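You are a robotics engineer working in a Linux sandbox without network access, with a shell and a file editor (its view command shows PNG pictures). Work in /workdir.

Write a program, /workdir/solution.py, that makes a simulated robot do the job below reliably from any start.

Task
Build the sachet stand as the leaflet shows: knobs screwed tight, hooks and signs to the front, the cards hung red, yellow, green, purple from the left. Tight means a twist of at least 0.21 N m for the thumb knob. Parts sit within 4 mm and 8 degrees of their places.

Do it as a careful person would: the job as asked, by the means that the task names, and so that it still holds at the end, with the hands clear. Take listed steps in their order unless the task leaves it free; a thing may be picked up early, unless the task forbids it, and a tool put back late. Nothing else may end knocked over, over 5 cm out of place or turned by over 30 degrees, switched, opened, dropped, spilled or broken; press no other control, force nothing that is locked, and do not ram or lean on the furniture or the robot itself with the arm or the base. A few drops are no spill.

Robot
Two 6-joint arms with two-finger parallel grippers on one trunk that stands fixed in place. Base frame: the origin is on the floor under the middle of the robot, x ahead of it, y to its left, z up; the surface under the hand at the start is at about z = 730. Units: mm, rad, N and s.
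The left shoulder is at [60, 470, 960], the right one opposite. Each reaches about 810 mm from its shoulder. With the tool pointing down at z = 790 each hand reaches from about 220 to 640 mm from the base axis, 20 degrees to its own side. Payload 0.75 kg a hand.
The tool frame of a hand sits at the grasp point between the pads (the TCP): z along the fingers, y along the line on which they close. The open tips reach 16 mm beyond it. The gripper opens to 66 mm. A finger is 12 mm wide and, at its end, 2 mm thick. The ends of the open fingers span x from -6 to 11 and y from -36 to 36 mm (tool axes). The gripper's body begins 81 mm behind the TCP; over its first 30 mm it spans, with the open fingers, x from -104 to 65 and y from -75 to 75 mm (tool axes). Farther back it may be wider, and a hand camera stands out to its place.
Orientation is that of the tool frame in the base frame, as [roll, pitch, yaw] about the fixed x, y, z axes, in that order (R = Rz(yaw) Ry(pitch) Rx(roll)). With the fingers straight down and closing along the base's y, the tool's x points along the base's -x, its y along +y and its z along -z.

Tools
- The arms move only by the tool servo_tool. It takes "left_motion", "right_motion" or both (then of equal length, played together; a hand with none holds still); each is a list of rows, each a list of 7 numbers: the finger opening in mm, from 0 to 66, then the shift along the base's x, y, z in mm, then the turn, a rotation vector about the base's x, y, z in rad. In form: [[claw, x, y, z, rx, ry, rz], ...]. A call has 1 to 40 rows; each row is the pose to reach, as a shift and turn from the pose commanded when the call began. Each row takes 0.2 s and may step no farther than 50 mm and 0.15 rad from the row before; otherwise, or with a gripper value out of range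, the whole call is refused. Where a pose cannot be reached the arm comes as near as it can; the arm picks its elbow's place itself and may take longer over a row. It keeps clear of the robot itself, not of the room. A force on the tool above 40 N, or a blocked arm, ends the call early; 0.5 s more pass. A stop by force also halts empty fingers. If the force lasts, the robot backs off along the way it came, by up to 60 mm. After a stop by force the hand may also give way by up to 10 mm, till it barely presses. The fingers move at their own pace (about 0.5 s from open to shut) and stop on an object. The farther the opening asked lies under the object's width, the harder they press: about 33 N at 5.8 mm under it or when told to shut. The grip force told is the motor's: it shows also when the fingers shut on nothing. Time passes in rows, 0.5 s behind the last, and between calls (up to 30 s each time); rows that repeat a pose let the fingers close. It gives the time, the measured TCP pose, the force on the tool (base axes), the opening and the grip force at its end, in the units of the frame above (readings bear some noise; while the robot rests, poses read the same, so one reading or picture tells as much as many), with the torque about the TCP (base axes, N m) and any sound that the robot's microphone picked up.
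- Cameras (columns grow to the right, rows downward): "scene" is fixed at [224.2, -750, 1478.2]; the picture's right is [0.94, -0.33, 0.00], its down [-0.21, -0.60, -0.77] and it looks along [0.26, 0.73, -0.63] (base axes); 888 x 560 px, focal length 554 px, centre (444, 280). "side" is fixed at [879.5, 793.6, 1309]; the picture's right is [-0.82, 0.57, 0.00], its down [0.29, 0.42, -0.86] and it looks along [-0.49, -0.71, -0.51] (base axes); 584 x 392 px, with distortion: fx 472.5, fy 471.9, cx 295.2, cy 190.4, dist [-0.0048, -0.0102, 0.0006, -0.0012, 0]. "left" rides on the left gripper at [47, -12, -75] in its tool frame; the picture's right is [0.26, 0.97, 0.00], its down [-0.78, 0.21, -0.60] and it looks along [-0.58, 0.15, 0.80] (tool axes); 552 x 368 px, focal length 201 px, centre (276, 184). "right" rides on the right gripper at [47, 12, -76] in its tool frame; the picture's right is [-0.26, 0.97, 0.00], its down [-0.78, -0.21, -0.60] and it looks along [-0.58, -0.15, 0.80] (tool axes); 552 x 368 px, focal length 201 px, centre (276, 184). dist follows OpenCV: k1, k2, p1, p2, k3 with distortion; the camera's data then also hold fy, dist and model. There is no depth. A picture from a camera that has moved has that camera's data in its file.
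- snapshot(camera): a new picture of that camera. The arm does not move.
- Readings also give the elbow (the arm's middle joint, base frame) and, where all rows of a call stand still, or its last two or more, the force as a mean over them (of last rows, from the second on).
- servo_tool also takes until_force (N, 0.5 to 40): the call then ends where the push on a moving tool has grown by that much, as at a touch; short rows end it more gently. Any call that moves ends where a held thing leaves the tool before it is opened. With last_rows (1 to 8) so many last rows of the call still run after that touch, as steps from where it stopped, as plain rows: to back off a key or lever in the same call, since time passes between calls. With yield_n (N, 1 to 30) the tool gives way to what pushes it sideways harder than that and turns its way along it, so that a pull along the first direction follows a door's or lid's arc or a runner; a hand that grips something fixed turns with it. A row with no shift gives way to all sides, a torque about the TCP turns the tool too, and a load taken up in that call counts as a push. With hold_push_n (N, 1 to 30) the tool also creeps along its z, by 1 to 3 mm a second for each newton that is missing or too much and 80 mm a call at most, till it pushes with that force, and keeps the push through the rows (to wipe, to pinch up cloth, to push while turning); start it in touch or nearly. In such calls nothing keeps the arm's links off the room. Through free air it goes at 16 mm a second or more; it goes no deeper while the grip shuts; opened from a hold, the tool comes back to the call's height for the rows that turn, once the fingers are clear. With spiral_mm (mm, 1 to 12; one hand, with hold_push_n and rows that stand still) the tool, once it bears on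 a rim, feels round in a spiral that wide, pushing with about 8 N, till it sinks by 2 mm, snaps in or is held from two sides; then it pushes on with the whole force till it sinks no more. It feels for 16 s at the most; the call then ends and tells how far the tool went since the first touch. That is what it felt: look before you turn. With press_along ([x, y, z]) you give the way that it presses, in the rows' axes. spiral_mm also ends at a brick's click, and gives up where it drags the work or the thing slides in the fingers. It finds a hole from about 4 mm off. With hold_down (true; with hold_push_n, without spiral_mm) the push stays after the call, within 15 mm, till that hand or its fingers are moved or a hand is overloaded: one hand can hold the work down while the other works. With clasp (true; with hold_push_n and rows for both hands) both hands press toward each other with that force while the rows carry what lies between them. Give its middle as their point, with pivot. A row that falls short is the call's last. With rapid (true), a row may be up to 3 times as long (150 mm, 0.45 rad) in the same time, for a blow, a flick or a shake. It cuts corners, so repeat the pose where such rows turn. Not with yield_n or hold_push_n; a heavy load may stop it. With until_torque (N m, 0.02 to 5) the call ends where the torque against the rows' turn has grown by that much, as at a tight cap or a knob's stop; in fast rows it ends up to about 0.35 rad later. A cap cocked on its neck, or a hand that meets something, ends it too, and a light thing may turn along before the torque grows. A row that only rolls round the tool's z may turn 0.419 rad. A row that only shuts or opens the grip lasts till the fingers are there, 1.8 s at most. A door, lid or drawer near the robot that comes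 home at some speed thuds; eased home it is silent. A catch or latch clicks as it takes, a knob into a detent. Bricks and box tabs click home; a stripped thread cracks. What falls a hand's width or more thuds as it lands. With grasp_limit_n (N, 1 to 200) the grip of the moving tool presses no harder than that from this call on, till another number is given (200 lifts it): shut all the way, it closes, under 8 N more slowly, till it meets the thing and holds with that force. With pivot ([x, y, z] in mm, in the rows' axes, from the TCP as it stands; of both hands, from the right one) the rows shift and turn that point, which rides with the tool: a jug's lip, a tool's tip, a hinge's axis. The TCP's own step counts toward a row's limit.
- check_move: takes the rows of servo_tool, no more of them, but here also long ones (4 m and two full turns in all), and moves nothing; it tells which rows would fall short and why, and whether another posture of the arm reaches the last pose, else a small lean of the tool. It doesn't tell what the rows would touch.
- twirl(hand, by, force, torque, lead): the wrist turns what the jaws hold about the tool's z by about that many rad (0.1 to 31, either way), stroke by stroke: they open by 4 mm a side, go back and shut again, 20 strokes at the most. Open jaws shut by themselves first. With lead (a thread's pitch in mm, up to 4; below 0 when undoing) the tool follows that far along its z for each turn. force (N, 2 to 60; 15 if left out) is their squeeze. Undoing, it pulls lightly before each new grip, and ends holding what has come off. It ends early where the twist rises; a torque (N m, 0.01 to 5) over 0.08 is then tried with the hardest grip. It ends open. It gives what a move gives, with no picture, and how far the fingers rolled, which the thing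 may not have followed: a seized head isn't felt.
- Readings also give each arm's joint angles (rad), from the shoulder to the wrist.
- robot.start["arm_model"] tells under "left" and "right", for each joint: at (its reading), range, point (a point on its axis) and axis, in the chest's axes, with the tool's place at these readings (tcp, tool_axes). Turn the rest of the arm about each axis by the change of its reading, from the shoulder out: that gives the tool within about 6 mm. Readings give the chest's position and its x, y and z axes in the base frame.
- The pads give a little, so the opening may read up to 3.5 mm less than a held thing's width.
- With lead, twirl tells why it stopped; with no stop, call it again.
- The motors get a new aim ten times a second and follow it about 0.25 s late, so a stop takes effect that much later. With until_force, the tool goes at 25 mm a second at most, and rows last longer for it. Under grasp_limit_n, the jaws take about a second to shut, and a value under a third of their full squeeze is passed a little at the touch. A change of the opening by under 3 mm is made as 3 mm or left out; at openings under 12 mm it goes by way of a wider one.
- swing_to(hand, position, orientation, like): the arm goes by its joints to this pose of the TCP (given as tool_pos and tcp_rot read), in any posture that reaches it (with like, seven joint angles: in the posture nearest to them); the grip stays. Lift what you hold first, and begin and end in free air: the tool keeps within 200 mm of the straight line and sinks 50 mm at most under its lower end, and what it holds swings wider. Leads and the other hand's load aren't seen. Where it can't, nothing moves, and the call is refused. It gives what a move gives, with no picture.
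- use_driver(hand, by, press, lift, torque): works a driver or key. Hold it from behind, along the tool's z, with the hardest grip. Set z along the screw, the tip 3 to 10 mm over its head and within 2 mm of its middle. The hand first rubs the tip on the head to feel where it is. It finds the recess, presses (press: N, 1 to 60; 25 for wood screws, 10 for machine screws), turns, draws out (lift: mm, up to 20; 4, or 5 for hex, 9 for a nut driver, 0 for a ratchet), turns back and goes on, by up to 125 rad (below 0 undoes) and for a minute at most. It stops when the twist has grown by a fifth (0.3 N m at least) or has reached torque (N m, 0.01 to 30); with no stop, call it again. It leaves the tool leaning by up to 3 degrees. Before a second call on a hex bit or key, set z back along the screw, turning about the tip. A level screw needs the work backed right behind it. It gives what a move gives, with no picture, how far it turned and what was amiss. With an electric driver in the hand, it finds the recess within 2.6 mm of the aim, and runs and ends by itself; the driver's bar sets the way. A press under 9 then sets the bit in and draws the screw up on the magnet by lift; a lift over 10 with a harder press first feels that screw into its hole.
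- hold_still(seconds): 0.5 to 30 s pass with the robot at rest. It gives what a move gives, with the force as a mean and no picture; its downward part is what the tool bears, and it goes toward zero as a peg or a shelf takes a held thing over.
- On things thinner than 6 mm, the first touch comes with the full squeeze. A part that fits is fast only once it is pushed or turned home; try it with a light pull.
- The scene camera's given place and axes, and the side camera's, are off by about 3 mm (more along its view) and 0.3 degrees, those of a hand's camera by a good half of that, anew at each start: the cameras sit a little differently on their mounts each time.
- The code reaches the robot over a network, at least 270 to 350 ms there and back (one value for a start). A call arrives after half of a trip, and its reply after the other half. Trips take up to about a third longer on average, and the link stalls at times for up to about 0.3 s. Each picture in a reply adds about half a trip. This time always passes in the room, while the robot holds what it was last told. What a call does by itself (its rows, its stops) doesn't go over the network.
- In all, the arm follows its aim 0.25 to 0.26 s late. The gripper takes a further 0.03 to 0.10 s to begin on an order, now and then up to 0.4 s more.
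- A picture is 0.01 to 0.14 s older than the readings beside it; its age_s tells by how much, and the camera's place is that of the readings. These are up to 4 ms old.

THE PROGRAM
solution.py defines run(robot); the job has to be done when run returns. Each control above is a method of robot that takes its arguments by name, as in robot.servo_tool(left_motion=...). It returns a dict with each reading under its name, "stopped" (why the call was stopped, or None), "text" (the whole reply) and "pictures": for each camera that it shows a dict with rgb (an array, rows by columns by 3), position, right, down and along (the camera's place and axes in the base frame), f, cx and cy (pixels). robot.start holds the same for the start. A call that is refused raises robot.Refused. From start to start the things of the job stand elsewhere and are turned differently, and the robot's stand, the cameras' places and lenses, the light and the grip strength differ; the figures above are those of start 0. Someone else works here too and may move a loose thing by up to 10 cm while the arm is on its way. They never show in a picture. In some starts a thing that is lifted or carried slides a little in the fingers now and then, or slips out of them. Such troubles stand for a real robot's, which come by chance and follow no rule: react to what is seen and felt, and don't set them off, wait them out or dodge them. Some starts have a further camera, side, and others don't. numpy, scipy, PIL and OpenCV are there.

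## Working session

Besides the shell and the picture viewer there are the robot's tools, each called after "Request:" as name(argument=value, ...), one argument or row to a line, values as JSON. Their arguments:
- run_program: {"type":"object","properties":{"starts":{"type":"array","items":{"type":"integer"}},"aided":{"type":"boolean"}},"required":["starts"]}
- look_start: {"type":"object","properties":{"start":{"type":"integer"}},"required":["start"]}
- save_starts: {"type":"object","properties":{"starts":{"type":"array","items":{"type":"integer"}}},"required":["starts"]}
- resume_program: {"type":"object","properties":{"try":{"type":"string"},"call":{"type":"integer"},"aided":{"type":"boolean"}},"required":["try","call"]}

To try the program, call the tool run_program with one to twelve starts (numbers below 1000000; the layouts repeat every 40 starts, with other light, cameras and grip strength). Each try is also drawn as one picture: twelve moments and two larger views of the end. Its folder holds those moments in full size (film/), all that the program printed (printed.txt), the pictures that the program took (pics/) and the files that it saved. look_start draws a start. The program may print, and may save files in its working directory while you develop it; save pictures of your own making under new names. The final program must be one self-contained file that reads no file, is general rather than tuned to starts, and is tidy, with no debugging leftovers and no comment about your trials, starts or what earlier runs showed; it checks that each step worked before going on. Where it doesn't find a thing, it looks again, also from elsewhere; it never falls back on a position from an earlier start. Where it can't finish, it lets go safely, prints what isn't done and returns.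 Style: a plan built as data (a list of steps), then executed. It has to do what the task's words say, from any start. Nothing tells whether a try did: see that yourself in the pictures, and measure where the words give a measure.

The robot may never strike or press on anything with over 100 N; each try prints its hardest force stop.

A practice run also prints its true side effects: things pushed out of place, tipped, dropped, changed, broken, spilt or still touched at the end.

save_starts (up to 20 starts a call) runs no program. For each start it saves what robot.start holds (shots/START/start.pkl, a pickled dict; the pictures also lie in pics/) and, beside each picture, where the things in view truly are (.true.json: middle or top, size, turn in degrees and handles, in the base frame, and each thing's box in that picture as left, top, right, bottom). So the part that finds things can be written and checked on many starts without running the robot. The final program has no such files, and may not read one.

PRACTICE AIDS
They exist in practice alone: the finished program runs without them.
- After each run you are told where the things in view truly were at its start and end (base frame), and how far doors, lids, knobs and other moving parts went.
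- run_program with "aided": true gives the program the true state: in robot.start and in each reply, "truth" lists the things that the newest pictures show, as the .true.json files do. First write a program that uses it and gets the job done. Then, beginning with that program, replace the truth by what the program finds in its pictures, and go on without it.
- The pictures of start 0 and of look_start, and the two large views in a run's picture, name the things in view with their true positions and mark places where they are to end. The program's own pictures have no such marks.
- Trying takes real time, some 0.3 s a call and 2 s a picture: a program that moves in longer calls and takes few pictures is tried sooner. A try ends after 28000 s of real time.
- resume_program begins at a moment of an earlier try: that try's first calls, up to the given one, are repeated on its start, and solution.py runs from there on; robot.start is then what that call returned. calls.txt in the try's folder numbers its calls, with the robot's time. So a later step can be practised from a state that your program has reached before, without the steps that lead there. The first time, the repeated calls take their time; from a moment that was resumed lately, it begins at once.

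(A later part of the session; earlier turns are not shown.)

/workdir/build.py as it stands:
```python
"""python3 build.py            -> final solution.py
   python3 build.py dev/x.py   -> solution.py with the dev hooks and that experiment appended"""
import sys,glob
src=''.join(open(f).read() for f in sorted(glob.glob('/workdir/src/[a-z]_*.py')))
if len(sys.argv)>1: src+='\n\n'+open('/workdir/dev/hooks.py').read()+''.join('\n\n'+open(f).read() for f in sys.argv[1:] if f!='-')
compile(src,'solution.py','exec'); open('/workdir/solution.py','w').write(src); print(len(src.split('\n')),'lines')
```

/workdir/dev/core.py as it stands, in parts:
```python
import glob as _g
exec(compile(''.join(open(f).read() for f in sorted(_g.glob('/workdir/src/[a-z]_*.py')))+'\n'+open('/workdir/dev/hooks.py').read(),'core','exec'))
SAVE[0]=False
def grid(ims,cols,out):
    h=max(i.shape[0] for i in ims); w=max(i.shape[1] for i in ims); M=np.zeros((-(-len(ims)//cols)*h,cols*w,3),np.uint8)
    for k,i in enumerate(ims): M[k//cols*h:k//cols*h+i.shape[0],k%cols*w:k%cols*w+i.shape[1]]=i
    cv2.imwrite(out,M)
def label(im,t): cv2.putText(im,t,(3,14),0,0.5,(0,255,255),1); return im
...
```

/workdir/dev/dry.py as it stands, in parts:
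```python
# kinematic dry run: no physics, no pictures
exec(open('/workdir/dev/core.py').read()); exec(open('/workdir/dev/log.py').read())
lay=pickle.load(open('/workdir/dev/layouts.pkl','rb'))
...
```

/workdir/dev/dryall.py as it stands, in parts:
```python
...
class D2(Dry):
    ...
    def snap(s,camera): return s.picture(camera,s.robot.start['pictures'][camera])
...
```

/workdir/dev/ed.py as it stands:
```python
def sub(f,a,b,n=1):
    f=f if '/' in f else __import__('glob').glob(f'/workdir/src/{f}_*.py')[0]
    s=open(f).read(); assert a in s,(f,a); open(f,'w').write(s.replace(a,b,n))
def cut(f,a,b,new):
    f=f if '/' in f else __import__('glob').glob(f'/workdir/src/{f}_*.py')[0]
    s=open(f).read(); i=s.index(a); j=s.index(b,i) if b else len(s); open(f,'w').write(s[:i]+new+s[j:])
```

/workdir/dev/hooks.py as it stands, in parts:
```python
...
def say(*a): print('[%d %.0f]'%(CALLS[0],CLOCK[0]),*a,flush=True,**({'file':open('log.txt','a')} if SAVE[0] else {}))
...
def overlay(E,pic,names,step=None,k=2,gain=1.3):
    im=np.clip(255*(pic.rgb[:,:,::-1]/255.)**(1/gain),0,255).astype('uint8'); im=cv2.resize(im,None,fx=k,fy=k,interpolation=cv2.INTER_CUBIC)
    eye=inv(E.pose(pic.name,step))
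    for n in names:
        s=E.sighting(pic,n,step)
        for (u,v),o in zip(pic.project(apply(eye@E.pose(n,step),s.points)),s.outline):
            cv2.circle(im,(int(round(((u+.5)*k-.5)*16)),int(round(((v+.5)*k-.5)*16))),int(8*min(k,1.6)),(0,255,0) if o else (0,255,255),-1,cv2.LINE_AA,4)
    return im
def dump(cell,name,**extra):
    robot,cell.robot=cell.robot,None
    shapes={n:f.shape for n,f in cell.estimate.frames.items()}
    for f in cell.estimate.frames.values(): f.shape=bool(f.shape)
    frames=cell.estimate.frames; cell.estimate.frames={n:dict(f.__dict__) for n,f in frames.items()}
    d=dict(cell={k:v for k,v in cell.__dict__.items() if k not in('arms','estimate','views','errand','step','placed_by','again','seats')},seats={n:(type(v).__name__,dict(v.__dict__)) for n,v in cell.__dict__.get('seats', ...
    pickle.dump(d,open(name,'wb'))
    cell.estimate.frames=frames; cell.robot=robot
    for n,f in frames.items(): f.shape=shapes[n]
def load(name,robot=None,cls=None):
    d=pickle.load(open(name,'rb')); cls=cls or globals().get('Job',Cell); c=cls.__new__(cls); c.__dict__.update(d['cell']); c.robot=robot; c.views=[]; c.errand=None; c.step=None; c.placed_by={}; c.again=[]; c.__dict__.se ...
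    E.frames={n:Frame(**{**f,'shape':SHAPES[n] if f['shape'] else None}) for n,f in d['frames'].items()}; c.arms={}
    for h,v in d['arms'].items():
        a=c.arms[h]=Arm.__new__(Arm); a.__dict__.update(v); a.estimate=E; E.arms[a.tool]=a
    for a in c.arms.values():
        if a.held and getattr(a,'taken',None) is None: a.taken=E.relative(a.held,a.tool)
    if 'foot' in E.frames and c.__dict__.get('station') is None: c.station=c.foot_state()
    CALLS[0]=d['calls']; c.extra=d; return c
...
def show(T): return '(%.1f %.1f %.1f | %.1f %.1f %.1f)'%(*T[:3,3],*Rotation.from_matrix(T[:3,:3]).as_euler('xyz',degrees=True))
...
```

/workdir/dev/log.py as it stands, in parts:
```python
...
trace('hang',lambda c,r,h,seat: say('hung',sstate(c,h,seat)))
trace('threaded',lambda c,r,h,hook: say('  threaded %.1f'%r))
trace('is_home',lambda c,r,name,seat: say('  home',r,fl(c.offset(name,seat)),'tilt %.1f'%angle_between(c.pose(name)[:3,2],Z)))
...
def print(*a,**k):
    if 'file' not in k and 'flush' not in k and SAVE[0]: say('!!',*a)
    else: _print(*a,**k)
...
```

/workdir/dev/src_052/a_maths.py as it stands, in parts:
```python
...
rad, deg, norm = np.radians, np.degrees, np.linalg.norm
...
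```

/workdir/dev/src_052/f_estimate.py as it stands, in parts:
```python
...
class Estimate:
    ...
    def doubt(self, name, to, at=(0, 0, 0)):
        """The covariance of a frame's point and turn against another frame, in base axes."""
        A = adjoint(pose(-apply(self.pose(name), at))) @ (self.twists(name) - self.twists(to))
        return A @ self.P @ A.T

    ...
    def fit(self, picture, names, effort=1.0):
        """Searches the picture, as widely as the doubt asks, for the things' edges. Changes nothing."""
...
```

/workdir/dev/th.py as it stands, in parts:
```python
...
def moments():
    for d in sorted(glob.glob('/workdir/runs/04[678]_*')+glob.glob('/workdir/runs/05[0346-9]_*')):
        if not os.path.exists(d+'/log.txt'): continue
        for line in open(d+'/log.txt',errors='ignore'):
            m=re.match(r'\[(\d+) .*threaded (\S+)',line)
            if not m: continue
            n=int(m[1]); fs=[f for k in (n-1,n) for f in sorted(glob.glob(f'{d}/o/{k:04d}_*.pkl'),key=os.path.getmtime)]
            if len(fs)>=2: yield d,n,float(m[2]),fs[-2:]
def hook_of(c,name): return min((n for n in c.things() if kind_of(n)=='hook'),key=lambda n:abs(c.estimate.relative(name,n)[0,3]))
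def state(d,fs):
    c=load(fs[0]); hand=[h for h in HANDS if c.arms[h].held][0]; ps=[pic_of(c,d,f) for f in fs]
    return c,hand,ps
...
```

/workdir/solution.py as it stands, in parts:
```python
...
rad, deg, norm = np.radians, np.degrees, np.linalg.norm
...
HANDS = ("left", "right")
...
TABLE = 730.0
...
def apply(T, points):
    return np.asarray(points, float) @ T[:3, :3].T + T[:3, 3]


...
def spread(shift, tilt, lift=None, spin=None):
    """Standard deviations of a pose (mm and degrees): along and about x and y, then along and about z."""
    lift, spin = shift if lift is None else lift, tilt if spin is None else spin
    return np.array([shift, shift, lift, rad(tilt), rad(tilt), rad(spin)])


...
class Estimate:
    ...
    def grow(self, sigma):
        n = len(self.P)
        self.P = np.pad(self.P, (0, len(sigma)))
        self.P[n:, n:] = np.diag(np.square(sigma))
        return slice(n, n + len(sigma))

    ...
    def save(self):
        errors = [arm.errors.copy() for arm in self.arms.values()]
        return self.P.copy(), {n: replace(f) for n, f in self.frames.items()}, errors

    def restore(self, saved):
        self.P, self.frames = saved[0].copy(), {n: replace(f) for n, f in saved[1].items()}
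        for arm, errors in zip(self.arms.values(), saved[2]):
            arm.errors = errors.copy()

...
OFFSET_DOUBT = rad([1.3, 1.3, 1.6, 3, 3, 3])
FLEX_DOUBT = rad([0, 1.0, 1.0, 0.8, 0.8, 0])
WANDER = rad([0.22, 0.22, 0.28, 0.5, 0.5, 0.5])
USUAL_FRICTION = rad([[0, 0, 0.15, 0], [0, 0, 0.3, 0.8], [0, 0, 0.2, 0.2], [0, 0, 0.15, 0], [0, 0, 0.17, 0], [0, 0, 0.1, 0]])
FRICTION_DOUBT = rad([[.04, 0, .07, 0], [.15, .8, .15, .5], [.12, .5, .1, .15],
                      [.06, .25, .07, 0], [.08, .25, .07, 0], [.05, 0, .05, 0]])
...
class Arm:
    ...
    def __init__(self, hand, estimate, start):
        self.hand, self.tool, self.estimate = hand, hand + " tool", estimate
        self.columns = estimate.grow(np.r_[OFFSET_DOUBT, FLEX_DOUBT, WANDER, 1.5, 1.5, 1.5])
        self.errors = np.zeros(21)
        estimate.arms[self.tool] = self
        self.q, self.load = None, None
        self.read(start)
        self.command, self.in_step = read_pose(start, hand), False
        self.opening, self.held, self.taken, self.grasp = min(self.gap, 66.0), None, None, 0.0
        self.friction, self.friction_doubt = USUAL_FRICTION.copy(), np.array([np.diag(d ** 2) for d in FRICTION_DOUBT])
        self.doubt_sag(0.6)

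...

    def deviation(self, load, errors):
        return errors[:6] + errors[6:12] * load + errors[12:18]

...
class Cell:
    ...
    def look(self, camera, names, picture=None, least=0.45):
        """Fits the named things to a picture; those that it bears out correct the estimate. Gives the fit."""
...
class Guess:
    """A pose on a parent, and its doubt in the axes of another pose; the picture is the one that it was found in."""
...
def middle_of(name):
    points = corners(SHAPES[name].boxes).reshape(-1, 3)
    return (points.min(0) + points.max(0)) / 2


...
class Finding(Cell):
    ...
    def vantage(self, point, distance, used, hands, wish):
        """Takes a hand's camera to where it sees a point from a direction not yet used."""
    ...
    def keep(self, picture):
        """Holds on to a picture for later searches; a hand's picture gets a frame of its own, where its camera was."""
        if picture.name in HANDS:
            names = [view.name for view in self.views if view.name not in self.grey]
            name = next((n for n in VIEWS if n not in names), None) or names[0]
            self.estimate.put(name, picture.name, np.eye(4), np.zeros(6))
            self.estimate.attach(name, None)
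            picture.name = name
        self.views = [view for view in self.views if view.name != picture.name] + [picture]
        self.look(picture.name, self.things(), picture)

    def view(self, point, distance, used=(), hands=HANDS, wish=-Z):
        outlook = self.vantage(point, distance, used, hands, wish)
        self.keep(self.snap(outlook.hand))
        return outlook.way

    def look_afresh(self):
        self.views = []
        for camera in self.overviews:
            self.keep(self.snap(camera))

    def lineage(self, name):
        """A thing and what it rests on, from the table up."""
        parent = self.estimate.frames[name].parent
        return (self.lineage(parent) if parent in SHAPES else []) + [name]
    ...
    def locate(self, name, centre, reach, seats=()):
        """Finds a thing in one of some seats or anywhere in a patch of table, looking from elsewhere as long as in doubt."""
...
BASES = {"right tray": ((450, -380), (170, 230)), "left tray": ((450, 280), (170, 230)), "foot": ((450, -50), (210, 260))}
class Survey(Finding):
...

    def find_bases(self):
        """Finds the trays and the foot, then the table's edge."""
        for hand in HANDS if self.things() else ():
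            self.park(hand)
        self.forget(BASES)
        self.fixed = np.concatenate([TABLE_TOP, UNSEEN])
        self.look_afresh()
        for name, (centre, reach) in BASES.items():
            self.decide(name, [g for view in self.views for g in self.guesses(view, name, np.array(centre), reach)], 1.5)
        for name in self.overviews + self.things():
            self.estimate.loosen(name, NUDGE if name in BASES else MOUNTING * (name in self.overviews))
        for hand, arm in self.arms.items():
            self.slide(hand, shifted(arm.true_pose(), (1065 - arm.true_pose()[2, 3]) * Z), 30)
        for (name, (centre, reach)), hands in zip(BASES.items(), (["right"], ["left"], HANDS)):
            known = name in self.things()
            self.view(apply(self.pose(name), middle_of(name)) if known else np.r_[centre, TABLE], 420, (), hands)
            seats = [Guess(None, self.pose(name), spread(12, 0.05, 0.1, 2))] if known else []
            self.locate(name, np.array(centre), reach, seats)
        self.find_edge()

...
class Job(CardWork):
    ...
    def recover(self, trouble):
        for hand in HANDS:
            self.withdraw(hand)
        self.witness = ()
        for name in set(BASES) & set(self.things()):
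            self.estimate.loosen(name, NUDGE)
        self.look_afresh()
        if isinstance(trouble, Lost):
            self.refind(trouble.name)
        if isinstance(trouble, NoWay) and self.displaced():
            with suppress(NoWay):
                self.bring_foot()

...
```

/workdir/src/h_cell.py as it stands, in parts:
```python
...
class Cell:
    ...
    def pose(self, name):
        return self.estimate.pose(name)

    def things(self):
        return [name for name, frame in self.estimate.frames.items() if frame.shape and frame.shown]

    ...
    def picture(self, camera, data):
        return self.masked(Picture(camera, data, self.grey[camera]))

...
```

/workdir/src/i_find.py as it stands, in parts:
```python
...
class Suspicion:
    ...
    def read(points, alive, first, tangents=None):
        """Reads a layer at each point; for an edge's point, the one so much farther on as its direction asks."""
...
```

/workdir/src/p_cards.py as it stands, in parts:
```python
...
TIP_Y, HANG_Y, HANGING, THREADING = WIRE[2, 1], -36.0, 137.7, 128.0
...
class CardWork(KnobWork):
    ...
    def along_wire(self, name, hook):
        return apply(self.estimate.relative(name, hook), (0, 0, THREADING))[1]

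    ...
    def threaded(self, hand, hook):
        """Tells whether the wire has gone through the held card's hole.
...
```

```bash
cd /workdir; python3 - <<'E'
exec(open('/workdir/dev/ed.py').read())
sub('/workdir/dev/hooks.py',"'placed_by','again','seats')}","'placed_by','again','seats','homes')}")
sub('/workdir/dev/hooks.py',"c.views=[]; c.errand=None;","c.views=[]; c.homes={}; c.errand=None;")
sub('/workdir/dev/log.py',"say('  threaded %.1f'%r)","say('  threaded %.1f'%(c.along_wire(c.arms[h].held,hook)-TIP_Y),r,'colour',LAST.get('S'))")
open('/workdir/dev/log.py','a').write('''_sample=sample
def sample(image,pixels):
    r=_sample(image,pixels)
    if r.ndim==1 and len(r)<=12: LAST['S']=r.round(1)
    return r
''')
E
cat > dev/th3.py <<'E'
from th import *
import io,contextlib
bad=0
for d,n,way,fs in moments():
    with contextlib.redirect_stdout(io.StringIO()):
        c,hand,ps=state(d,fs); name=c.arms[hand].held; hook=hook_of(c,name)
        c.snap=lambda cam:[p for p in ps if p.name==cam][0]
        r=c.threaded(hand,hook)
    if not r or way<7: print(d[-11:],n,way,r,c.witness)
E
cd dev; export OMP_NUM_THREADS=1 OPENBLAS_NUM_THREADS=1; time python3 th3.py; time python3 dryall.py 12 14 2>&1 | tail -8
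```

```text
047_start74 935 0.5 False ('left',)
12 23s rss 138 foot(337,-59,-89)  
14 31s rss 148 foot(302,-21,-89)  
real	0m36.863s
user	0m35.869s
sys	0m1.193s

real	0m54.124s
user	0m54.018s
sys	0m0.077s
```

```bash
cd /workdir; cp -r src dev/src_053; python3 build.py dev/log.py; python3 -c "import ast;ast.parse(open('solution.py').read())"
```

```text
3373 lines
```

Request:
run_program(
  starts=[101,100],
  aided=true,
)

```text
start 101: the program ran to its end; ended at 895 s after 302 calls; force stops 0; side effects: none; picture: runs/053_start101/film.png
truly, at the start (base frame, mm): sachet stand foot middle [500.0, -59.0, 755.0], turned -72.0 degrees; sachet price plate middle [346.0, -389.0, 764.0], turned -89.0 degrees; cross bar middle [445.0, 377.0, 753.0], turned 10.0 degrees; square post middle [562.0, 343.0, 851.0], turned -80.0 degrees; square post middle [573.0, 274.0, 851.0], turned -80.0 degrees; display hook middle [379.0, 308.0, 754.0], turned -80.0 degrees; display hook middle [387.0, 260.0, 754.0], turned -80.0 degrees; display hook middle [395.0, 213.0, 754.0], turned -80.0 degrees; display hook middle [403.0, 166.0, 754.0], turned -80.0 degrees; spice header middle [436.0, -387.0, 769.0], turned -89.0 degrees; chilli sachet card middle [561.0, -352.0, 813.0], turned -89.0 degrees; turmeric sachet card middle [563.0, -480.0, 813.0], turned -89.0 degrees; mint sachet card middle [559.0, -288.0, 813.0], turned -89.0 degrees; masala sachet card middle [562.0, -416.0, 813.0], turned -89.0 degrees; thumb knob middle [589.0, 211.0, 746.0], turned -80.0 degrees; thumb knob middle [527.0, 211.0, 746.0], turned 140.0 degrees
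truly, at the end (base frame, mm): sachet stand foot middle [500.0, -59.0, 755.0], turned -72.0 degrees; sachet price plate middle [346.0, -389.0, 764.0], turned -89.0 degrees; cross bar middle [487.0, 343.0, 753.0], turned 1.0 degrees; square post middle [599.0, 290.0, 851.0], turned -90.0 degrees; square post middle [599.0, 220.0, 851.0], turned -90.0 degrees; display hook middle [413.0, 284.0, 753.0], turned -90.0 degrees; display hook middle [413.0, 236.0, 753.0], turned -90.0 degrees; display hook middle [413.0, 189.0, 753.0], turned -90.0 degrees; display hook middle [413.0, 141.0, 753.0], turned -90.0 degrees; spice header middle [436.0, -387.0, 769.0], turned -89.0 degrees; chilli sachet card middle [561.0, -352.0, 813.0], turned -89.0 degrees; turmeric sachet card middle [563.0, -480.0, 813.0], turned -89.0 degrees; mint sachet card middle [559.0, -288.0, 813.0], turned -89.0 degrees; masala sachet card middle [562.0, -416.0, 813.0], turned -89.0 degrees; thumb knob middle [603.0, 156.0, 746.0], turned -90.0 degrees; thumb knob middle [542.0, 165.0, 746.0], turned 131.0 degrees
failed at 2 find the parts on the left tray

start 100: the program ran to its end; ended at 2055 s after 990 calls; force stops 4, the hardest at 40 N; side effects: none; picture: runs/053_start100/film.png
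truly, at the start (base frame, mm): sachet stand foot middle [435.0, 33.0, 755.0], turned -180.0 degrees; sachet price plate middle [323.0, -274.0, 764.0], turned -84.0 degrees; cross bar middle [500.0, 445.0, 745.0], turned 94.0 degrees; square post middle [565.0, 389.0, 851.0], turned -93.0 degrees; square post middle [561.0, 319.0, 851.0], turned -93.0 degrees; display hook middle [379.0, 393.0, 754.0], turned -93.0 degrees; display hook middle [377.0, 345.0, 754.0], turned -93.0 degrees; display hook middle [374.0, 297.0, 754.0], turned -93.0 degrees; display hook middle [372.0, 250.0, 754.0], turned -93.0 degrees; spice header middle [413.0, -266.0, 769.0], turned -84.0 degrees; chilli sachet card middle [534.0, -222.0, 813.0], turned -84.0 degrees; turmeric sachet card middle [547.0, -349.0, 813.0], turned -84.0 degrees; mint sachet card middle [528.0, -158.0, 813.0], turned -84.0 degrees; masala sachet card middle [541.0, -285.0, 813.0], turned -84.0 degrees; thumb knob middle [563.0, 254.0, 746.0], turned -93.0 degrees; thumb knob middle [493.0, 257.0, 746.0], turned -93.0 degrees
truly, at the end (base frame, mm): sachet stand foot middle [331.0, 15.0, 755.0], turned -85.0 degrees; sachet price plate middle [285.0, 11.0, 764.0], turned -85.0 degrees; cross bar middle [360.0, 17.0, 945.0], turned -85.0 degrees; square post middle [348.0, 152.0, 851.0], turned -85.0 degrees; square post middle [373.0, -115.0, 851.0], turned -176.0 degrees; display hook middle [313.0, 106.0, 953.0], turned -85.0 degrees; display hook middle [324.0, -17.0, 953.0], turned -85.0 degrees; display hook middle [319.0, 44.0, 953.0], turned -85.0 degrees; display hook middle [330.0, -79.0, 953.0], turned -85.0 degrees; spice header middle [367.0, 18.0, 972.0], turned -85.0 degrees; chilli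 sachet card middle [307.0, 105.0, 897.0], turned -84.0 degrees; turmeric sachet card middle [315.0, 44.0, 897.0], turned -87.0 degrees; mint sachet card middle [320.0, -18.0, 897.0], turned -86.0 degrees; masala sachet card middle [328.0, -79.0, 897.0], turned -85.0 degrees; thumb knob middle [348.0, 152.0, 960.0], turned -118.0 degrees; thumb knob middle [373.0, -115.0, 960.0], turned 71.0 degrees
done; cpu 169
```

```bash
cd /workdir; ./H 53 101 0 140 "XXXX" 170 | head -120
```

```text
[0 0] == 0 find the trays and the foot rss 121
[2 0] look scene z0.0 (0.0s)
[3 0] look side z0.0 (0.0s)
[3 0] decide right tray False 8 [1.5 1.8] [1.7 1.5]
[3 0] decide left tray True 8 [2.1 1.4] [1.4 2.2]
[3 0] decide foot True 8 [2.5 2.6] [2.5 2.6]
[10 17] look view 0 z1.0 foot:90/138 (0.1s)
[10 17] decide right tray True 12 [2.3 3.9 1.5] [1.6 3.9 2.2]
[13 26] look view 1 z5.4 LT:72/244 (0.1s)
[13 26] decide left tray True 1 [ 3.6 -0. 2.1 1.4]
[15 31] look view 2 z2.4 RT:10/77 LT:42/138 foot:9/310 (0.3s)
[15 31] decide foot True 1 [ 2.5 -0. 3.7 2.5 2.4]
[15 31] == 1 find the parts on the right tray rss 348
[19 42] look view 3 z2.2 RT:75/310 foot:50/8 (0.1s)
[19 42] decide plate True 1 [-0. -0. -0. 1.9 0.3 0.8]
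[19 42] decide header True 1 [ 3.7 -0. -0. 2.2 0.9 -0. ]
[19 42] decide red card True 4 [ 2.7 -0. -0. 0.4 0.8 0.3] [-3.1]
[19 42] decide yellow card True 4 [ 3.5 -0. -0. 1.4 0.6 -0. ] [-2.9]
[19 42] decide green card True 4 [ 2.5 -1.5 -0. 1. 0.9 0.6] [-2.7]
[19 42] decide purple card True 4 [ 3.2 -0. -0. 2. 0.7 -0. ] [-3.2]
[19 42] == 2 find the parts on the left tray rss 365
[23 51] look view 0 z2.6 LT:55/309 foot:20/97 (0.3s)
[25 58] look view 1 z3.2 LT:39/322 (0.2s)
[25 58] decide post 1 False 1 [-1.4]
[25 58] decide post 1 False 12 [ 2.1 -0.6 -1.2 -0. -0.7 -0.7] [ 0. -1.2]
[27 65] look view 2 z3.4 LT:59/254 (0.1s)
[27 65] decide post 1 False 4 [ 1.2 -0. -1. -0. -0.8 -0.5] [ 1.7 -0. -1.4 -0. -0.8 -0.6]
[29 71] look view 3 z4.4 LT:38/286 foot:2/79 (0.2s)
[29 71] decide post 1 False 4 [ 2. 0.2 -0.9 -0.4 -0.2 0. ] [ 1.8 -0.7 -0.6 0.3 -1. -0. ]
[31 77] look view 0 z6.2 RT:12/128 LT:41/345 foot:39/227 red:56/57 yellow:51/43 green:60/58 purple:58/55 (0.5s)
[31 77] decide post 1 False 6 [ 2.1 1.2 0.2 0.1 -0.2 -0. ] [ 1.5 -2.5]
[33 83] look view 1 z3.3 LT:39/295 foot:11/202 (0.3s)
[33 83] decide post 1 False 4 [ 1.6 -0. 1.8 0.4 -1.2 -0.2] [ 1.6 -0. 1.6 0.3 -1.2 -0.3]
[36 94] look view 2 z2.6 RT:16/37 LT:59/297 foot:4/221 (0.3s)
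[36 94] decide post 1 False 8 [ 2.3 -1.1 -0.1 -1.4 0.9 0.7] [ 1.5 -1.3 0.2 -1.2 1. 0.7]
[39 110] look view 3 z2.4 LT:90/269 foot:96/191 (0.1s)
[39 110] !! find the parts on the left tray: the post 1 is not to be seen
[42 112] look scene z0.8 RT:89/103 LT:81/138 foot:91/119 plate:100/15 header:92/25 (0.3s)
[43 112] look side z1.8 RT:82/117 LT:79/339 foot:87/178 plate:49/13 header:100/16 red:100/5 green:92/16 (0.1s)
[47 124] look view 0 z2.9 LT:57/290 (0.2s)
[49 131] look view 1 z4.9 LT:47/313 foot:13/27 (0.3s)
[49 131] decide post 1 False 1 [-1.8]
[49 131] decide post 1 False 8 [ 2.1 0.1 -0.9 -0.2] [ 0.5 0.6 0. -0.5]
[51 137] look view 2 z5.1 LT:77/253 (0.1s)
[51 137] decide post 1 False 11 [ 0.7 1.8 -1. 0.8 0.4] [ 1.8 0.4 -0.3 -0.6 0.4]
[53 143] look view 3 z2.4 LT:61/252 (0.1s)
[53 143] decide post 1 False 8 [-0.4 1.3 0.8 -0.4 -0.9 -0.1] [ 0.8 -0.9 0.9 -0.6 -0.6 0.2]
[55 150] look view 0 z2.6 RT:6/11 LT:19/369 foot:5/132 (0.3s)
[55 150] decide post 1 False 8 [ 2.4 1.2 -1.2 -0.8 -0.7 0. ] [ 0.1 -0. -0. -0. 0.6 0. ]
[58 164] look view 1 z4.0 RT:18/38 LT:12/172 foot:29/91 red:57/44 yellow:22/34 green:56/46 purple:56/39 (0.3s)
[58 164] decide post 1 False 8 [ 2.1 -0.5 -1. 1.4 0.1 0.3] [ 2.4 -0.7 1.4 -1.8 -0.7 0.1]
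[60 170] look view 2 z4.1 RT:25/130 LT:58/311 foot:12/239 plate:44/13 header:1/21 red:49/8 green:57/17 (0.5s)
[60 170] decide post 1 False 7 [ 2.5 -0.1 -1.2 1.4 -0.7 -0.1] [ 2.3 -0.2 -0.6 1. -1.1 -0.2]
[62 180] look view 3 z5.7 LT:36/213 (0.2s)
[62 180] !! find the parts on the left tray: the post 1 is not to be seen
[65 183] look scene z0.9 RT:91/173 LT:81/176 foot:89/136 plate:93/15 header:92/25 red:78/33 yellow:67/31 green:83/31 purple:80/32 (0.4s)
[66 183] look side z1.5 RT:46/31 LT:80/339 foot:86/137 red:8/9 green:59/19 (0.2s)
[69 191] look view 0 z3.6 LT:58/334 foot:3/30 (0.3s)
[71 196] look view 1 z2.6 LT:32/274 (0.2s)
[71 196] decide post 1 False 1 [-0.6 -2.2]
[71 196] decide post 1 False 8 [ 1.5 1.5 -0.7 -0.9] [ 0.5 -1. 0.5 0.8]
[73 204] look view 2 z3.5 LT:54/259 foot:17/151 (0.3s)
[73 204] decide post 1 False 12 [ 1.7 -1.3 -0.1 0.6 1.4] [ 1.2 -1.3 0.1 -0.4 -0. ]
[75 211] look view 3 z2.3 LT:57/254 (0.2s)
[75 211] decide post 1 False 7 [ 2.3 -2.3 2. -0.2 -0.1 -0.3] [ 2.4 -2.3 1.8 -0.3 -0. -0.5]
[77 218] look view 0 z6.2 LT:46/136 (0.2s)
[77 218] decide post 1 False 9 [ 2.2 -2.1 -2.1] [-0.8 -1.2]
[79 225] look view 1 z5.1 RT:19/155 LT:24/228 foot:21/182 plate:75/16 header:77/22 red:44/48 yellow:35/39 green:61/52 purple:63/47 (0.4s)
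[79 225] decide post 1 False 4 [ 1. 2.9 -3.5 0.1 0.3 -0.2] [ 1.8 2.1 -4.3 -1.2]
[82 240] look view 2 z5.0 RT:60/72 LT:48/165 foot:65/107 plate:70/8 header:100/6 red:28/8 green:42/19 (0.3s)
[82 240] decide post 1 False 4 [ 1.1 -2.1] [ 1. -2.2]
[85 252] look view 3 z3.9 LT:78/248 foot:96/261 (0.1s)
[85 252] !! find the parts on the left tray: the post 1 is not to be seen
[88 255] look scene z0.5 RT:87/106 LT:81/139 foot:91/164 header:88/25 red:86/33 yellow:70/31 green:83/31 purple:79/32 (0.3s)
[89 255] look side z1.3 RT:81/124 LT:78/338 foot:86/172 plate:40/12 header:100/15 red:80/33 yellow:79/32 green:88/34 purple:77/31 (0.2s)
[93 267] look view 0 z5.2 LT:61/288 (0.2s)
[95 274] look view 1 z1.5 LT:43/308 foot:10/18 (0.2s)
[95 274] decide post 1 False 1 [ 0.1 -2.4]
[95 274] decide post 1 False 8 [ 2. 0.8 -0.7 1. ] [ 2.4 0.5 -0.9 0.8]
[97 279] look view 2 z6.4 LT:78/266 (0.1s)
[97 279] decide post 1 False 12 [ 0.4 1.8 -1.3 0. 0.2] [ 1.1 1.5 -1.5 -0.1 0. ]
[99 285] look view 3 z1.8 LT:49/228 (0.1s)
[99 285] decide post 1 False 8 [ 2.2 0.9 0.7 -1.5 -0.3 -0.2] [ 1.5 2.2 -1.3 -1.1 -0.1 -0.2]
[101 291] look view 0 z1.3 LT:69/169 (0.1s)
[101 291] decide post 1 False 9 [ 2.8 0.3 -1.5 2.5 0. -0. ] [ 2.1 0.5 1.1 0.8 -0.6 -0.3]
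[103 298] look view 1 z5.9 RT:62/50 LT:53/190 foot:63/115 red:30/23 yellow:33/13 green:54/23 purple:42/23 (0.4s)
[103 298] decide post 1 False 6 [ 1.6 -0.5 0.5 1. -0.9 -0.1] [ 3. -0.4 0.5 -1.4 -0.5 -0.5]
[105 307] look view 2 z3.0 LT:22/286 foot:9/21 (0.2s)
[105 307] decide post 1 False 6 [ 1.7 1.8 -0.6 -0.4 -0.5 -1. ] [-1. 1.6 -0.4 -1. 0.9 -0.5]
[107 315] look view 3 z3.4 RT:18/20 LT:45/266 foot:30/95 red:72/26 green:62/29 purple:62/17 (0.3s)
[107 315] !! find the parts on the left tray: the post 1 is not to be seen
[110 318] look scene z0.8 RT:90/174 LT:86/179 foot:91/207 plate:93/15 header:92/25 red:79/33 yellow:61/31 green:84/31 purple:80/32 (0.2s)
[111 318] look side z1.2 RT:80/35 LT:81/339 foot:88/144 red:81/29 yellow:69/15 green:85/35 purple:72/18 (0.1s)
[114 326] look view 0 z5.2 LT:52/250 foot:25/101 (0.2s)
[116 331] look view 1 z4.2 LT:56/335 foot:11/179 (0.3s)
[116 331] !! find the parts on the left tray: the foot has been moved
[119 334] look scene z0.9 RT:90/160 LT:83/232 foot:78/56 plate:93/15 header:92/25 red:77/33 yellow:67/31 green:83/31 purple:81/33 (0.2s)
[120 334] look side z1.1 RT:42/92 LT:79/341 foot:73/170 plate:57/7 header:65/17 green:80/5 (0.1s)
[122 340] look view 0 z1.4 RT:20/349 LT:16/110 foot:6/318 plate:18/28 header:19/74 red:4/44 yellow:5/34 green:4/54 purple:6/39 (0.4s)
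[122 340] decide foot False 1 [ 1.5 -1.5 -1.8]
[122 340] decide foot False 12 [ 1.4 -1.5 -1.7] [ 0.8 -2.7]
[124 345] look view 1 z3.0 RT:24/283 LT:17/116 foot:8/304 plate:27/24 header:33/43 red:2/47 yellow:3/35 green:7/58 purple:2/39 (0.4s)
[124 345] decide foot False 4 [ 2. 1.3 -1.6 -1.7] [ 2.4 1.4 -1.9 -2. ]
[128 362] look view 2 z2.8 RT:95/112 LT:90/202 foot:93/344 green:69/67 (0.1s)
[128 362] decide foot False 6 [ 2. -3.9] [ 2.4 -6.1]
[131 373] look view 3 z1.4 RT:11/139 LT:19/76 foot:18/352 plate:28/13 red:49/36 yellow:21/19 green:46/39 purple:39/28 (0.4s)
[131 373] decide foot False 4 [-0. -0.6 -5.7] [-0.6 1.2 -7.3]
[134 384] look view 0 z3.9 RT:84/232 LT:80/170 foot:88/444 header:100/51 red:91/68 yellow:79/44 green:97/60 purple:85/69 (0.2s)
[134 384] decide foot True 4 [ 7.6 -0.7 6.7 -6.5 1.9 0.8] [ 7.6 -2.4 6.7 -6.7 1.9 0.8]
[134 384] REFOUND foot None est [492. -62. 755.] y-72 t0 d[ 7.5 2.9 -0.1] y-72 t0
[138 395] look view 1 z4.9 LT:62/270 (0.2s)
[140 401] look view 2 z2.0 LT:42/311 foot:10/23 (0.2s)
[140 401] decide post 1 False 1 [-0.4 -1.4]
[140 401] decide post 1 False 12 [ 2.2 0.4 -0. -0. -1. 0.6] [ 1.9 0.3 -0. -0. 0.1 -0.2]
```

```bash
cd /workdir; grep -a "!!\|CRASH\|thud" runs/053_start101/log.txt | cut -c1-140; echo; grep -a "!!\|CRASH\|thud\|threaded" runs/053_start100/log.txt | cut -c1-170
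```

```text
[39 110] !! find the parts on the left tray: the post 1 is not to be seen
[62 180] !! find the parts on the left tray: the post 1 is not to be seen
[85 252] !! find the parts on the left tray: the post 1 is not to be seen
[107 315] !! find the parts on the left tray: the post 1 is not to be seen
[116 331] !! find the parts on the left tray: the foot has been moved
[152 441] !! find the parts on the left tray: the post 1 is not to be seen
[179 524] !! find the parts on the left tray: the post 2 is not to be seen
[202 596] !! find the parts on the left tray: the post 1 is not to be seen
[211 613] !! find the parts on the left tray: the left tray has been moved
[238 693] !! find the parts on the left tray: the knob 1 is not to be seen
[270 803] !! find the parts on the left tray: the post 2 is not to be seen
[295 884] !! find the parts on the left tray: the knob 1 is not to be seen

[448 903] !! screw the right knob tight: the knob 1 has caught askew
[840 1702]   threaded 14.8 True colour [1. 1. 1. 1. 1. 1.]
[870 1775]   threaded 15.3 True colour [1. 1. 1. 1. 1. 1.]
[905 1853]   threaded 14.3 True colour [1. 1. 1. 1. 1. 1.]
[936 1929]   threaded 14.8 True colour [1. 1. 1. 1. 1. 1.]
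```

```bash
cd /workdir; ls runs/053_start101/o | head -30; ./O 53 101 0.6 3 13 15 23 25 27 39; ls runs/053_start101/pics | head -30
```

```text
0002_scene.jpg
0002_scene.pkl
0003_side.jpg
0003_side.pkl
0010_view 0.jpg
0010_view 0.pkl
0013_view 1.jpg
0013_view 1.pkl
0015_view 2.jpg
0015_view 2.pkl
0019_view 3.jpg
0019_view 3.pkl
0023_view 0.jpg
0023_view 0.pkl
0025_view 1.jpg
0025_view 1.pkl
0027_view 2.jpg
0027_view 2.pkl
0029_view 3.jpg
0029_view 3.pkl
0031_view 0.jpg
0031_view 0.pkl
0033_view 1.jpg
0033_view 1.pkl
0036_view 2.jpg
0036_view 2.pkl
0039_view 3.jpg
0039_view 3.pkl
0042_scene.jpg
0042_scene.pkl
000_left.json
000_left.png
000_right.json
000_right.png
000_scene.json
000_scene.png
000_side.json
000_side.png
001_scene.json
001_scene.png
002_scene.json
002_scene.png
003_side.json
003_side.png
012_right.json
012_right.png
017_left.json
017_left.png
019_left.json
019_left.png
020_scene.json
020_scene.png
024_right.json
024_right.png
025_scene.json
025_scene.png
029_left.json
029_left.png
032_left.json
032_left.png
```

View /workdir/v/a.png

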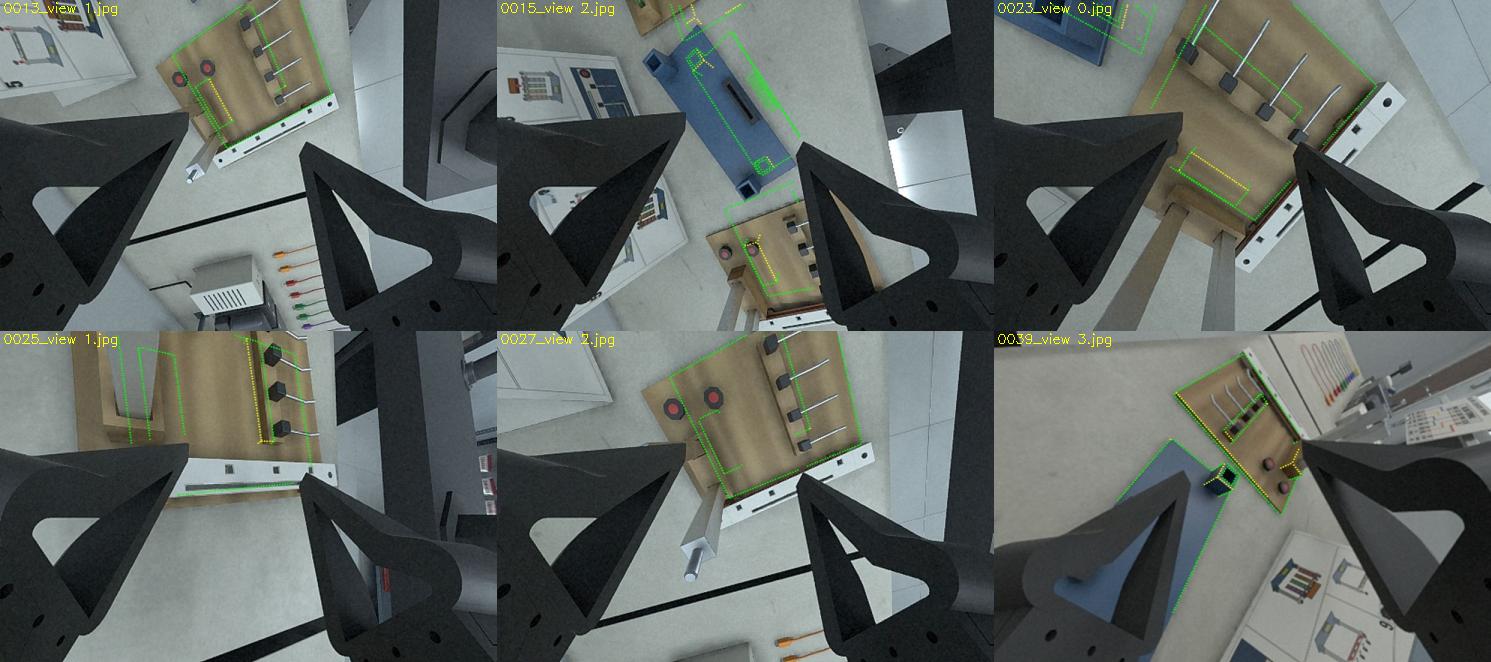

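```bash
cd /workdir/dev; cat > t53.py <<'E'
from rp import *
import io,contextlib
d='/workdir/runs/053_start101'
def view_pic(c,f):
    x=pickle.load(open(f,'rb')); ps=glob.glob(d+'/pics/*_left.json')+glob.glob(d+'/pics/*_right.json')
    p=min(ps,key=lambda p:norm(np.array(json.load(open(p))['position'])-x['data']['position'])); cam=os.path.basename(p)[:-5].split('_')[1]
    pic=c.picture(cam,dict(x['data'],rgb=cv2.imread(p[:-4]+'png')[:,:,::-1].copy())); return pic
if __name__=='__main__':
    c=load(d+'/o/0013_view 1.pkl'); E=c.estimate; p=view_pic(c,d+'/o/0013_view 1.pkl'); a=c.arms['left']
    print(p.name,'q',deg(a.q).round(),'mount',show(E.frames['left'].base),'right',show(E.frames['right'].base))
    for n in c.things(): print(n,show(c.pose(n)),np.sqrt(np.diag(E.doubt(n,None)))[:3].round(1))
    print('cam doubt',np.sqrt(np.diag(E.doubt('left',None)))[:3].round(1),deg(np.sqrt(np.diag(E.doubt('left',None)))[3:]).round(1))
    ims=[label(overlay(E,p,c.things(),k=1.2),'prior')]; res=[]
    for eff in (1,4,4,16,16,40):
        t=time.time(); f=E.fit(p,c.things(),eff); print(eff,'share %.2f z %.1f merit %.2f'%(f.share,f.surprise,f.merit),deg(f.step[a.columns][:6]).round(1),'%.1fs'%(time.time()-t)); res.append(f)
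    f=max(res,key=lambda f:f.merit); ims.append(label(overlay(E,p,c.things(),f.step,k=1.2),'best'))
    grid(ims,2,'/workdir/v/a.png')
E
python3 t53.py
```

```text
left q [15. 17. 65. 18. 98. 78.] mount (49.2 -11.9 -75.9 | -36.6 -0.0 75.1) right (47.6 11.6 -75.3 | -36.6 0.1 105.0)
right tray (431.7 -394.3 730.0 | 0.0 0.0 -88.7) [3.9 4.3 0.1]
left tray (566.8 305.6 730.0 | 0.0 0.0 -80.6) [7.5 7.7 0.1]
foot (496.9 -63.3 730.0 | -0.0 0.0 -72.9) [3.7 4.5 0.1]
cam doubt [10.1 11.  15.4] [3.1 3.8 3.3]
1 share 0.74 z 5.5 merit 0.68 [-0.9 -4.  -4.2 -4.3  5.8 -2.2] 0.1s
4 share 0.72 z 5.5 merit 0.66 [-1.3 -4.  -4.  -3.9  5.5 -2.3] 0.1s
4 share 0.73 z 6.3 merit 0.65 [-0.7 -4.4 -3.8 -4.   8.4 -0.6] 0.1s
16 share 0.74 z 2.7 merit 0.73 [ 1.9  0.  -0.1 -5.5 -0.4 -3.1] 0.2s
16 share 0.73 z 5.5 merit 0.67 [-1.3 -4.  -4.1 -3.9  5.6 -2.3] 0.1s
40 share 0.73 z 5.5 merit 0.67 [-1.2 -4.  -4.  -4.1  5.5 -2.3] 0.3s
```

View /workdir/v/a.png

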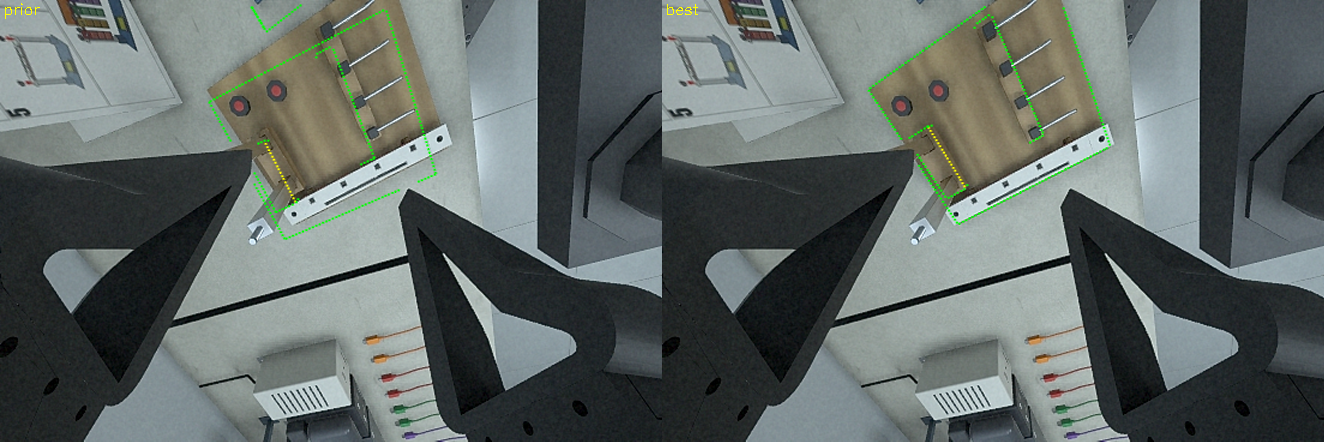

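```bash
cd /workdir; python3 - <<'E'
exec(open('/workdir/dev/ed.py').read())
sub('g','''WANDER = rad([0.22, 0.22, 0.28, 0.5, 0.5, 0.5])
''','''WANDER = rad([0.22, 0.22, 0.28, 0.5, 0.5, 0.5])
ARM_DOUBT = np.r_[OFFSET_DOUBT, FLEX_DOUBT, WANDER, 1.5, 1.5, 1.5]
''')
sub('g','''        self.columns = estimate.grow(np.r_[OFFSET_DOUBT, FLEX_DOUBT, WANDER, 1.5, 1.5, 1.5])
        self.errors = np.zeros(21)
''','''        self.columns, self.errors = estimate.grow(ARM_DOUBT), 0 * ARM_DOUBT
''')
sub('g','''    def deviation(self, load, errors):''','''    def forget_errors(self):
        P = self.estimate.P
        self.errors[:] = P[self.columns] = P[:, self.columns] = 0
        P[self.columns, self.columns] = np.diag(ARM_DOUBT ** 2)

    def deviation(self, load, errors):''')
sub('i','''        self.views = [view for view in self.views if view.name != picture.name] + [picture]
        self.look(picture.name, self.things(), picture)

    def view(self, point, distance, used=(), hands=HANDS, wish=-Z):
        outlook = self.vantage(point, distance, used, hands, wish)
        self.keep(self.snap(outlook.hand))
        return outlook.way

    def look_afresh(self):
        self.views = []
        for camera in self.overviews:
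            self.keep(self.snap(camera))
''','''        self.views = [view for view in self.views if view.name != picture.name] + [picture]
        return picture

    def take_in(self, picture):
        return self.look(picture.name, self.things(), picture)

    def view(self, point, distance, used=(), hands=HANDS, wish=-Z):
        outlook = self.vantage(point, distance, used, hands, wish)
        self.take_in(self.keep(self.snap(outlook.hand)))
        return outlook.way

    def look_afresh(self):
        self.views = []
        for camera in self.overviews:
            self.take_in(self.keep(self.snap(camera)))
''')
sub('i','''    def find_bases(self):
''','''    def take_bearings(self, hand, points):
        """Learns an arm's errors anew from views of these points. One view may fit the wrong edges; all together do not."""
        self.arms[hand].forget_errors()
        views = [self.keep(self.snap(self.vantage(point, 420, (), [hand], -Z).hand)) for point in points]
        before, trials = self.estimate.save(), []
        for order in [views, views[::-1]] * 2:
            merit = sum((fit.merit - 0.5) * np.sqrt(sum(fit.counts.values())) for fit in map(self.take_in, order))
            trials.append((merit, self.estimate.save()))
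            self.estimate.restore(before)
        self.estimate.restore(max(trials, key=merit_of)[1])

    def find_bases(self):
''')
sub('i','''        for (name, (centre, reach)), hands in zip(BASES.items(), (["right"], ["left"], HANDS)):
            known = name in self.things()
            self.view(apply(self.pose(name), middle_of(name)) if known else np.r_[centre, TABLE], 420, (), hands)
            seats = [Guess(None, self.pose(name), spread(12, 0.05, 0.1, 2))] if known else []
            self.locate(name, np.array(centre), reach, seats)
''','''        places = {name: apply(self.pose(name), middle_of(name)) if name in self.things() else np.r_[centre, TABLE]
                  for name, (centre, _) in BASES.items()}
        for hand in ("right", "left"):
            self.take_bearings(hand, [places[hand + " tray"], 0.25 * places[hand + " tray"] + 0.75 * places["foot"]])
        for name, (centre, reach) in BASES.items():
            seats = [Guess(None, self.pose(name), spread(12, 0.05, 0.1, 2))] if name in self.things() else []
            self.locate(name, np.array(centre), reach, seats)
''')
sub('z','''        self.witness = ()
        for name in set(BASES)''','''        self.witness = ()
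        if self.unsurveyed and not isinstance(trouble, Lost):
            return self.find_bases()
        for name in set(BASES)''')
E
grep -n "\.keep(" src/*.py; python3 build.py; awk 'length>125' solution.py; cat dev/dryall.py | head -60
```

```text
src/i_find.py:202:        self.take_in(self.keep(self.snap(outlook.hand)))
src/i_find.py:208:            self.take_in(self.keep(self.snap(camera)))
src/i_find.py:419:        views = [self.keep(self.snap(self.vantage(point, 420, (), [hand], -Z).hand)) for point in points]
3219 lines
exec(open('/workdir/dev/dry.py').read())
import sys,time
WIT='-w' in sys.argv; VERB[0]='-vv' in sys.argv
class D2(Dry):
    def verify(s,*a): return []
    def inspect(s): pass
    def urge(s,hand,path,*a): s.follow(hand,path if s.arms[hand].held else path[:-1])
    def watch(s,*a,**k): return []
    def hang(s,hand,seat):
        s.travel(hand,s.on_wire(hand,seat.on,WIRE[2,1]-28)); s.call_witness(hand,seat); s.slide(hand,s.on_wire(hand,seat.on,HANG_Y,1.5))
    def roll_call(s,*a): pass
    def snap(s,camera): return s.picture(camera,s.robot.start['pictures'][camera])
    def call_witness(s,hand,seat):
        if WIT: t=time.time(); Dry.call_witness(s,hand,seat); s.note.append('w%.1f'%(time.time()-t) if s.witness else 'NOW')
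    def settle(s,*a,**k): return 0
    def fingers(s,hand,opening,**k):
        a=s.arms[hand]; a.opening=opening; a.gap=opening if opening else (KINDS[kind_of(s.errand.name)].grips[s.errand.grip].width if s.errand else 31); return a.gap
    def insert(s,hand,seat):
        s.travel(hand,s.tool_for(hand,seat.frame(s.estimate)@seat.approach(20))); s.call_witness(hand,seat); s.slide(hand,s.tool_for(hand,seat.frame(s.estimate)))
    lay_bar=insert
    def lift(s,hand,snug,beyond=12): s.slide(hand,shifted(s.arms[hand].true_pose(),max(snug-3.5,0.1)*Z)); Dry.lift(s,hand,3.5*(snug>0),beyond)
    def screw(s,name):
        h=s.straddle(name); s.slide(h,backed(s.arms[h].true_pose(),45)); s.note.append('screw'+h[0].upper())
    def pick_up(s,names,goals,relays):
        Dry.pick_up(s,names,goals,relays); e=s.errand; g=KINDS[kind_of(e.name)].grips[s.shunned[-1][2]].pose
        s.note.append('%s%s%d%s(%.0f)'%(short(e.name)[:3],e.hand[0].upper(),angle_between(g[:3,2],-Z),'*'*(KINDS[kind_of(e.name)].grips[s.shunned[-1][2]].cost>9)+'^'*(e.seat.on=='left tray'),min(s.costs))); s.costs=[]
    def way_for(s,*a,**k):
        r=Dry.way_for(s,*a,**k); s.costs.append(r[0]); return r
def true_loose(c):
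    E=c.estimate; L=c.pose('left tray')
    for k in ('plate','header'): pass
def go(n,first=3):
    c=dry(n,D2); c.note=[]; c.costs=[]; t=time.time(); fails=[]
    for st_ in PLAN[first:-2]:
        try: st_.action(c,*st_.arguments)
        except Trouble as e:
            fails.append(f'{st_.title}: {e}'); 
            er=c.errand; c.errand=None
            for h,a in c.arms.items():
                if a.held: c.release(h,None)
                a.q=a.solve(leaning((260,-400*SIDE[h],1060)))
            if st_.action==Job.fit_bar:
                c.estimate.put('bar','foot',pose((0,30,208)),np.zeros(6)); c.fitted['bar']='bar'
            elif st_.action not in (Job.fit_sign,Job.fit_card,Job.tighten): break
        if st_.action==Job.bring_foot: c.note.append('foot(%.0f,%.0f,%.0f)'%(*c.foot_state()[:2],deg(c.foot_state()[2])))
    print(n,'%.0fs'%(time.time()-t),'rss %.0f'%(__import__('resource').getrusage(0).ru_maxrss/1024),' '.join(c.note) if '-v' in sys.argv else c.note[0],'FAIL' if fails else '',fails or '',flush=True); return c
if __name__=='__main__':
    for n in [int(a) for a in sys.argv[1:] if a.isdigit()]: go(n)
```

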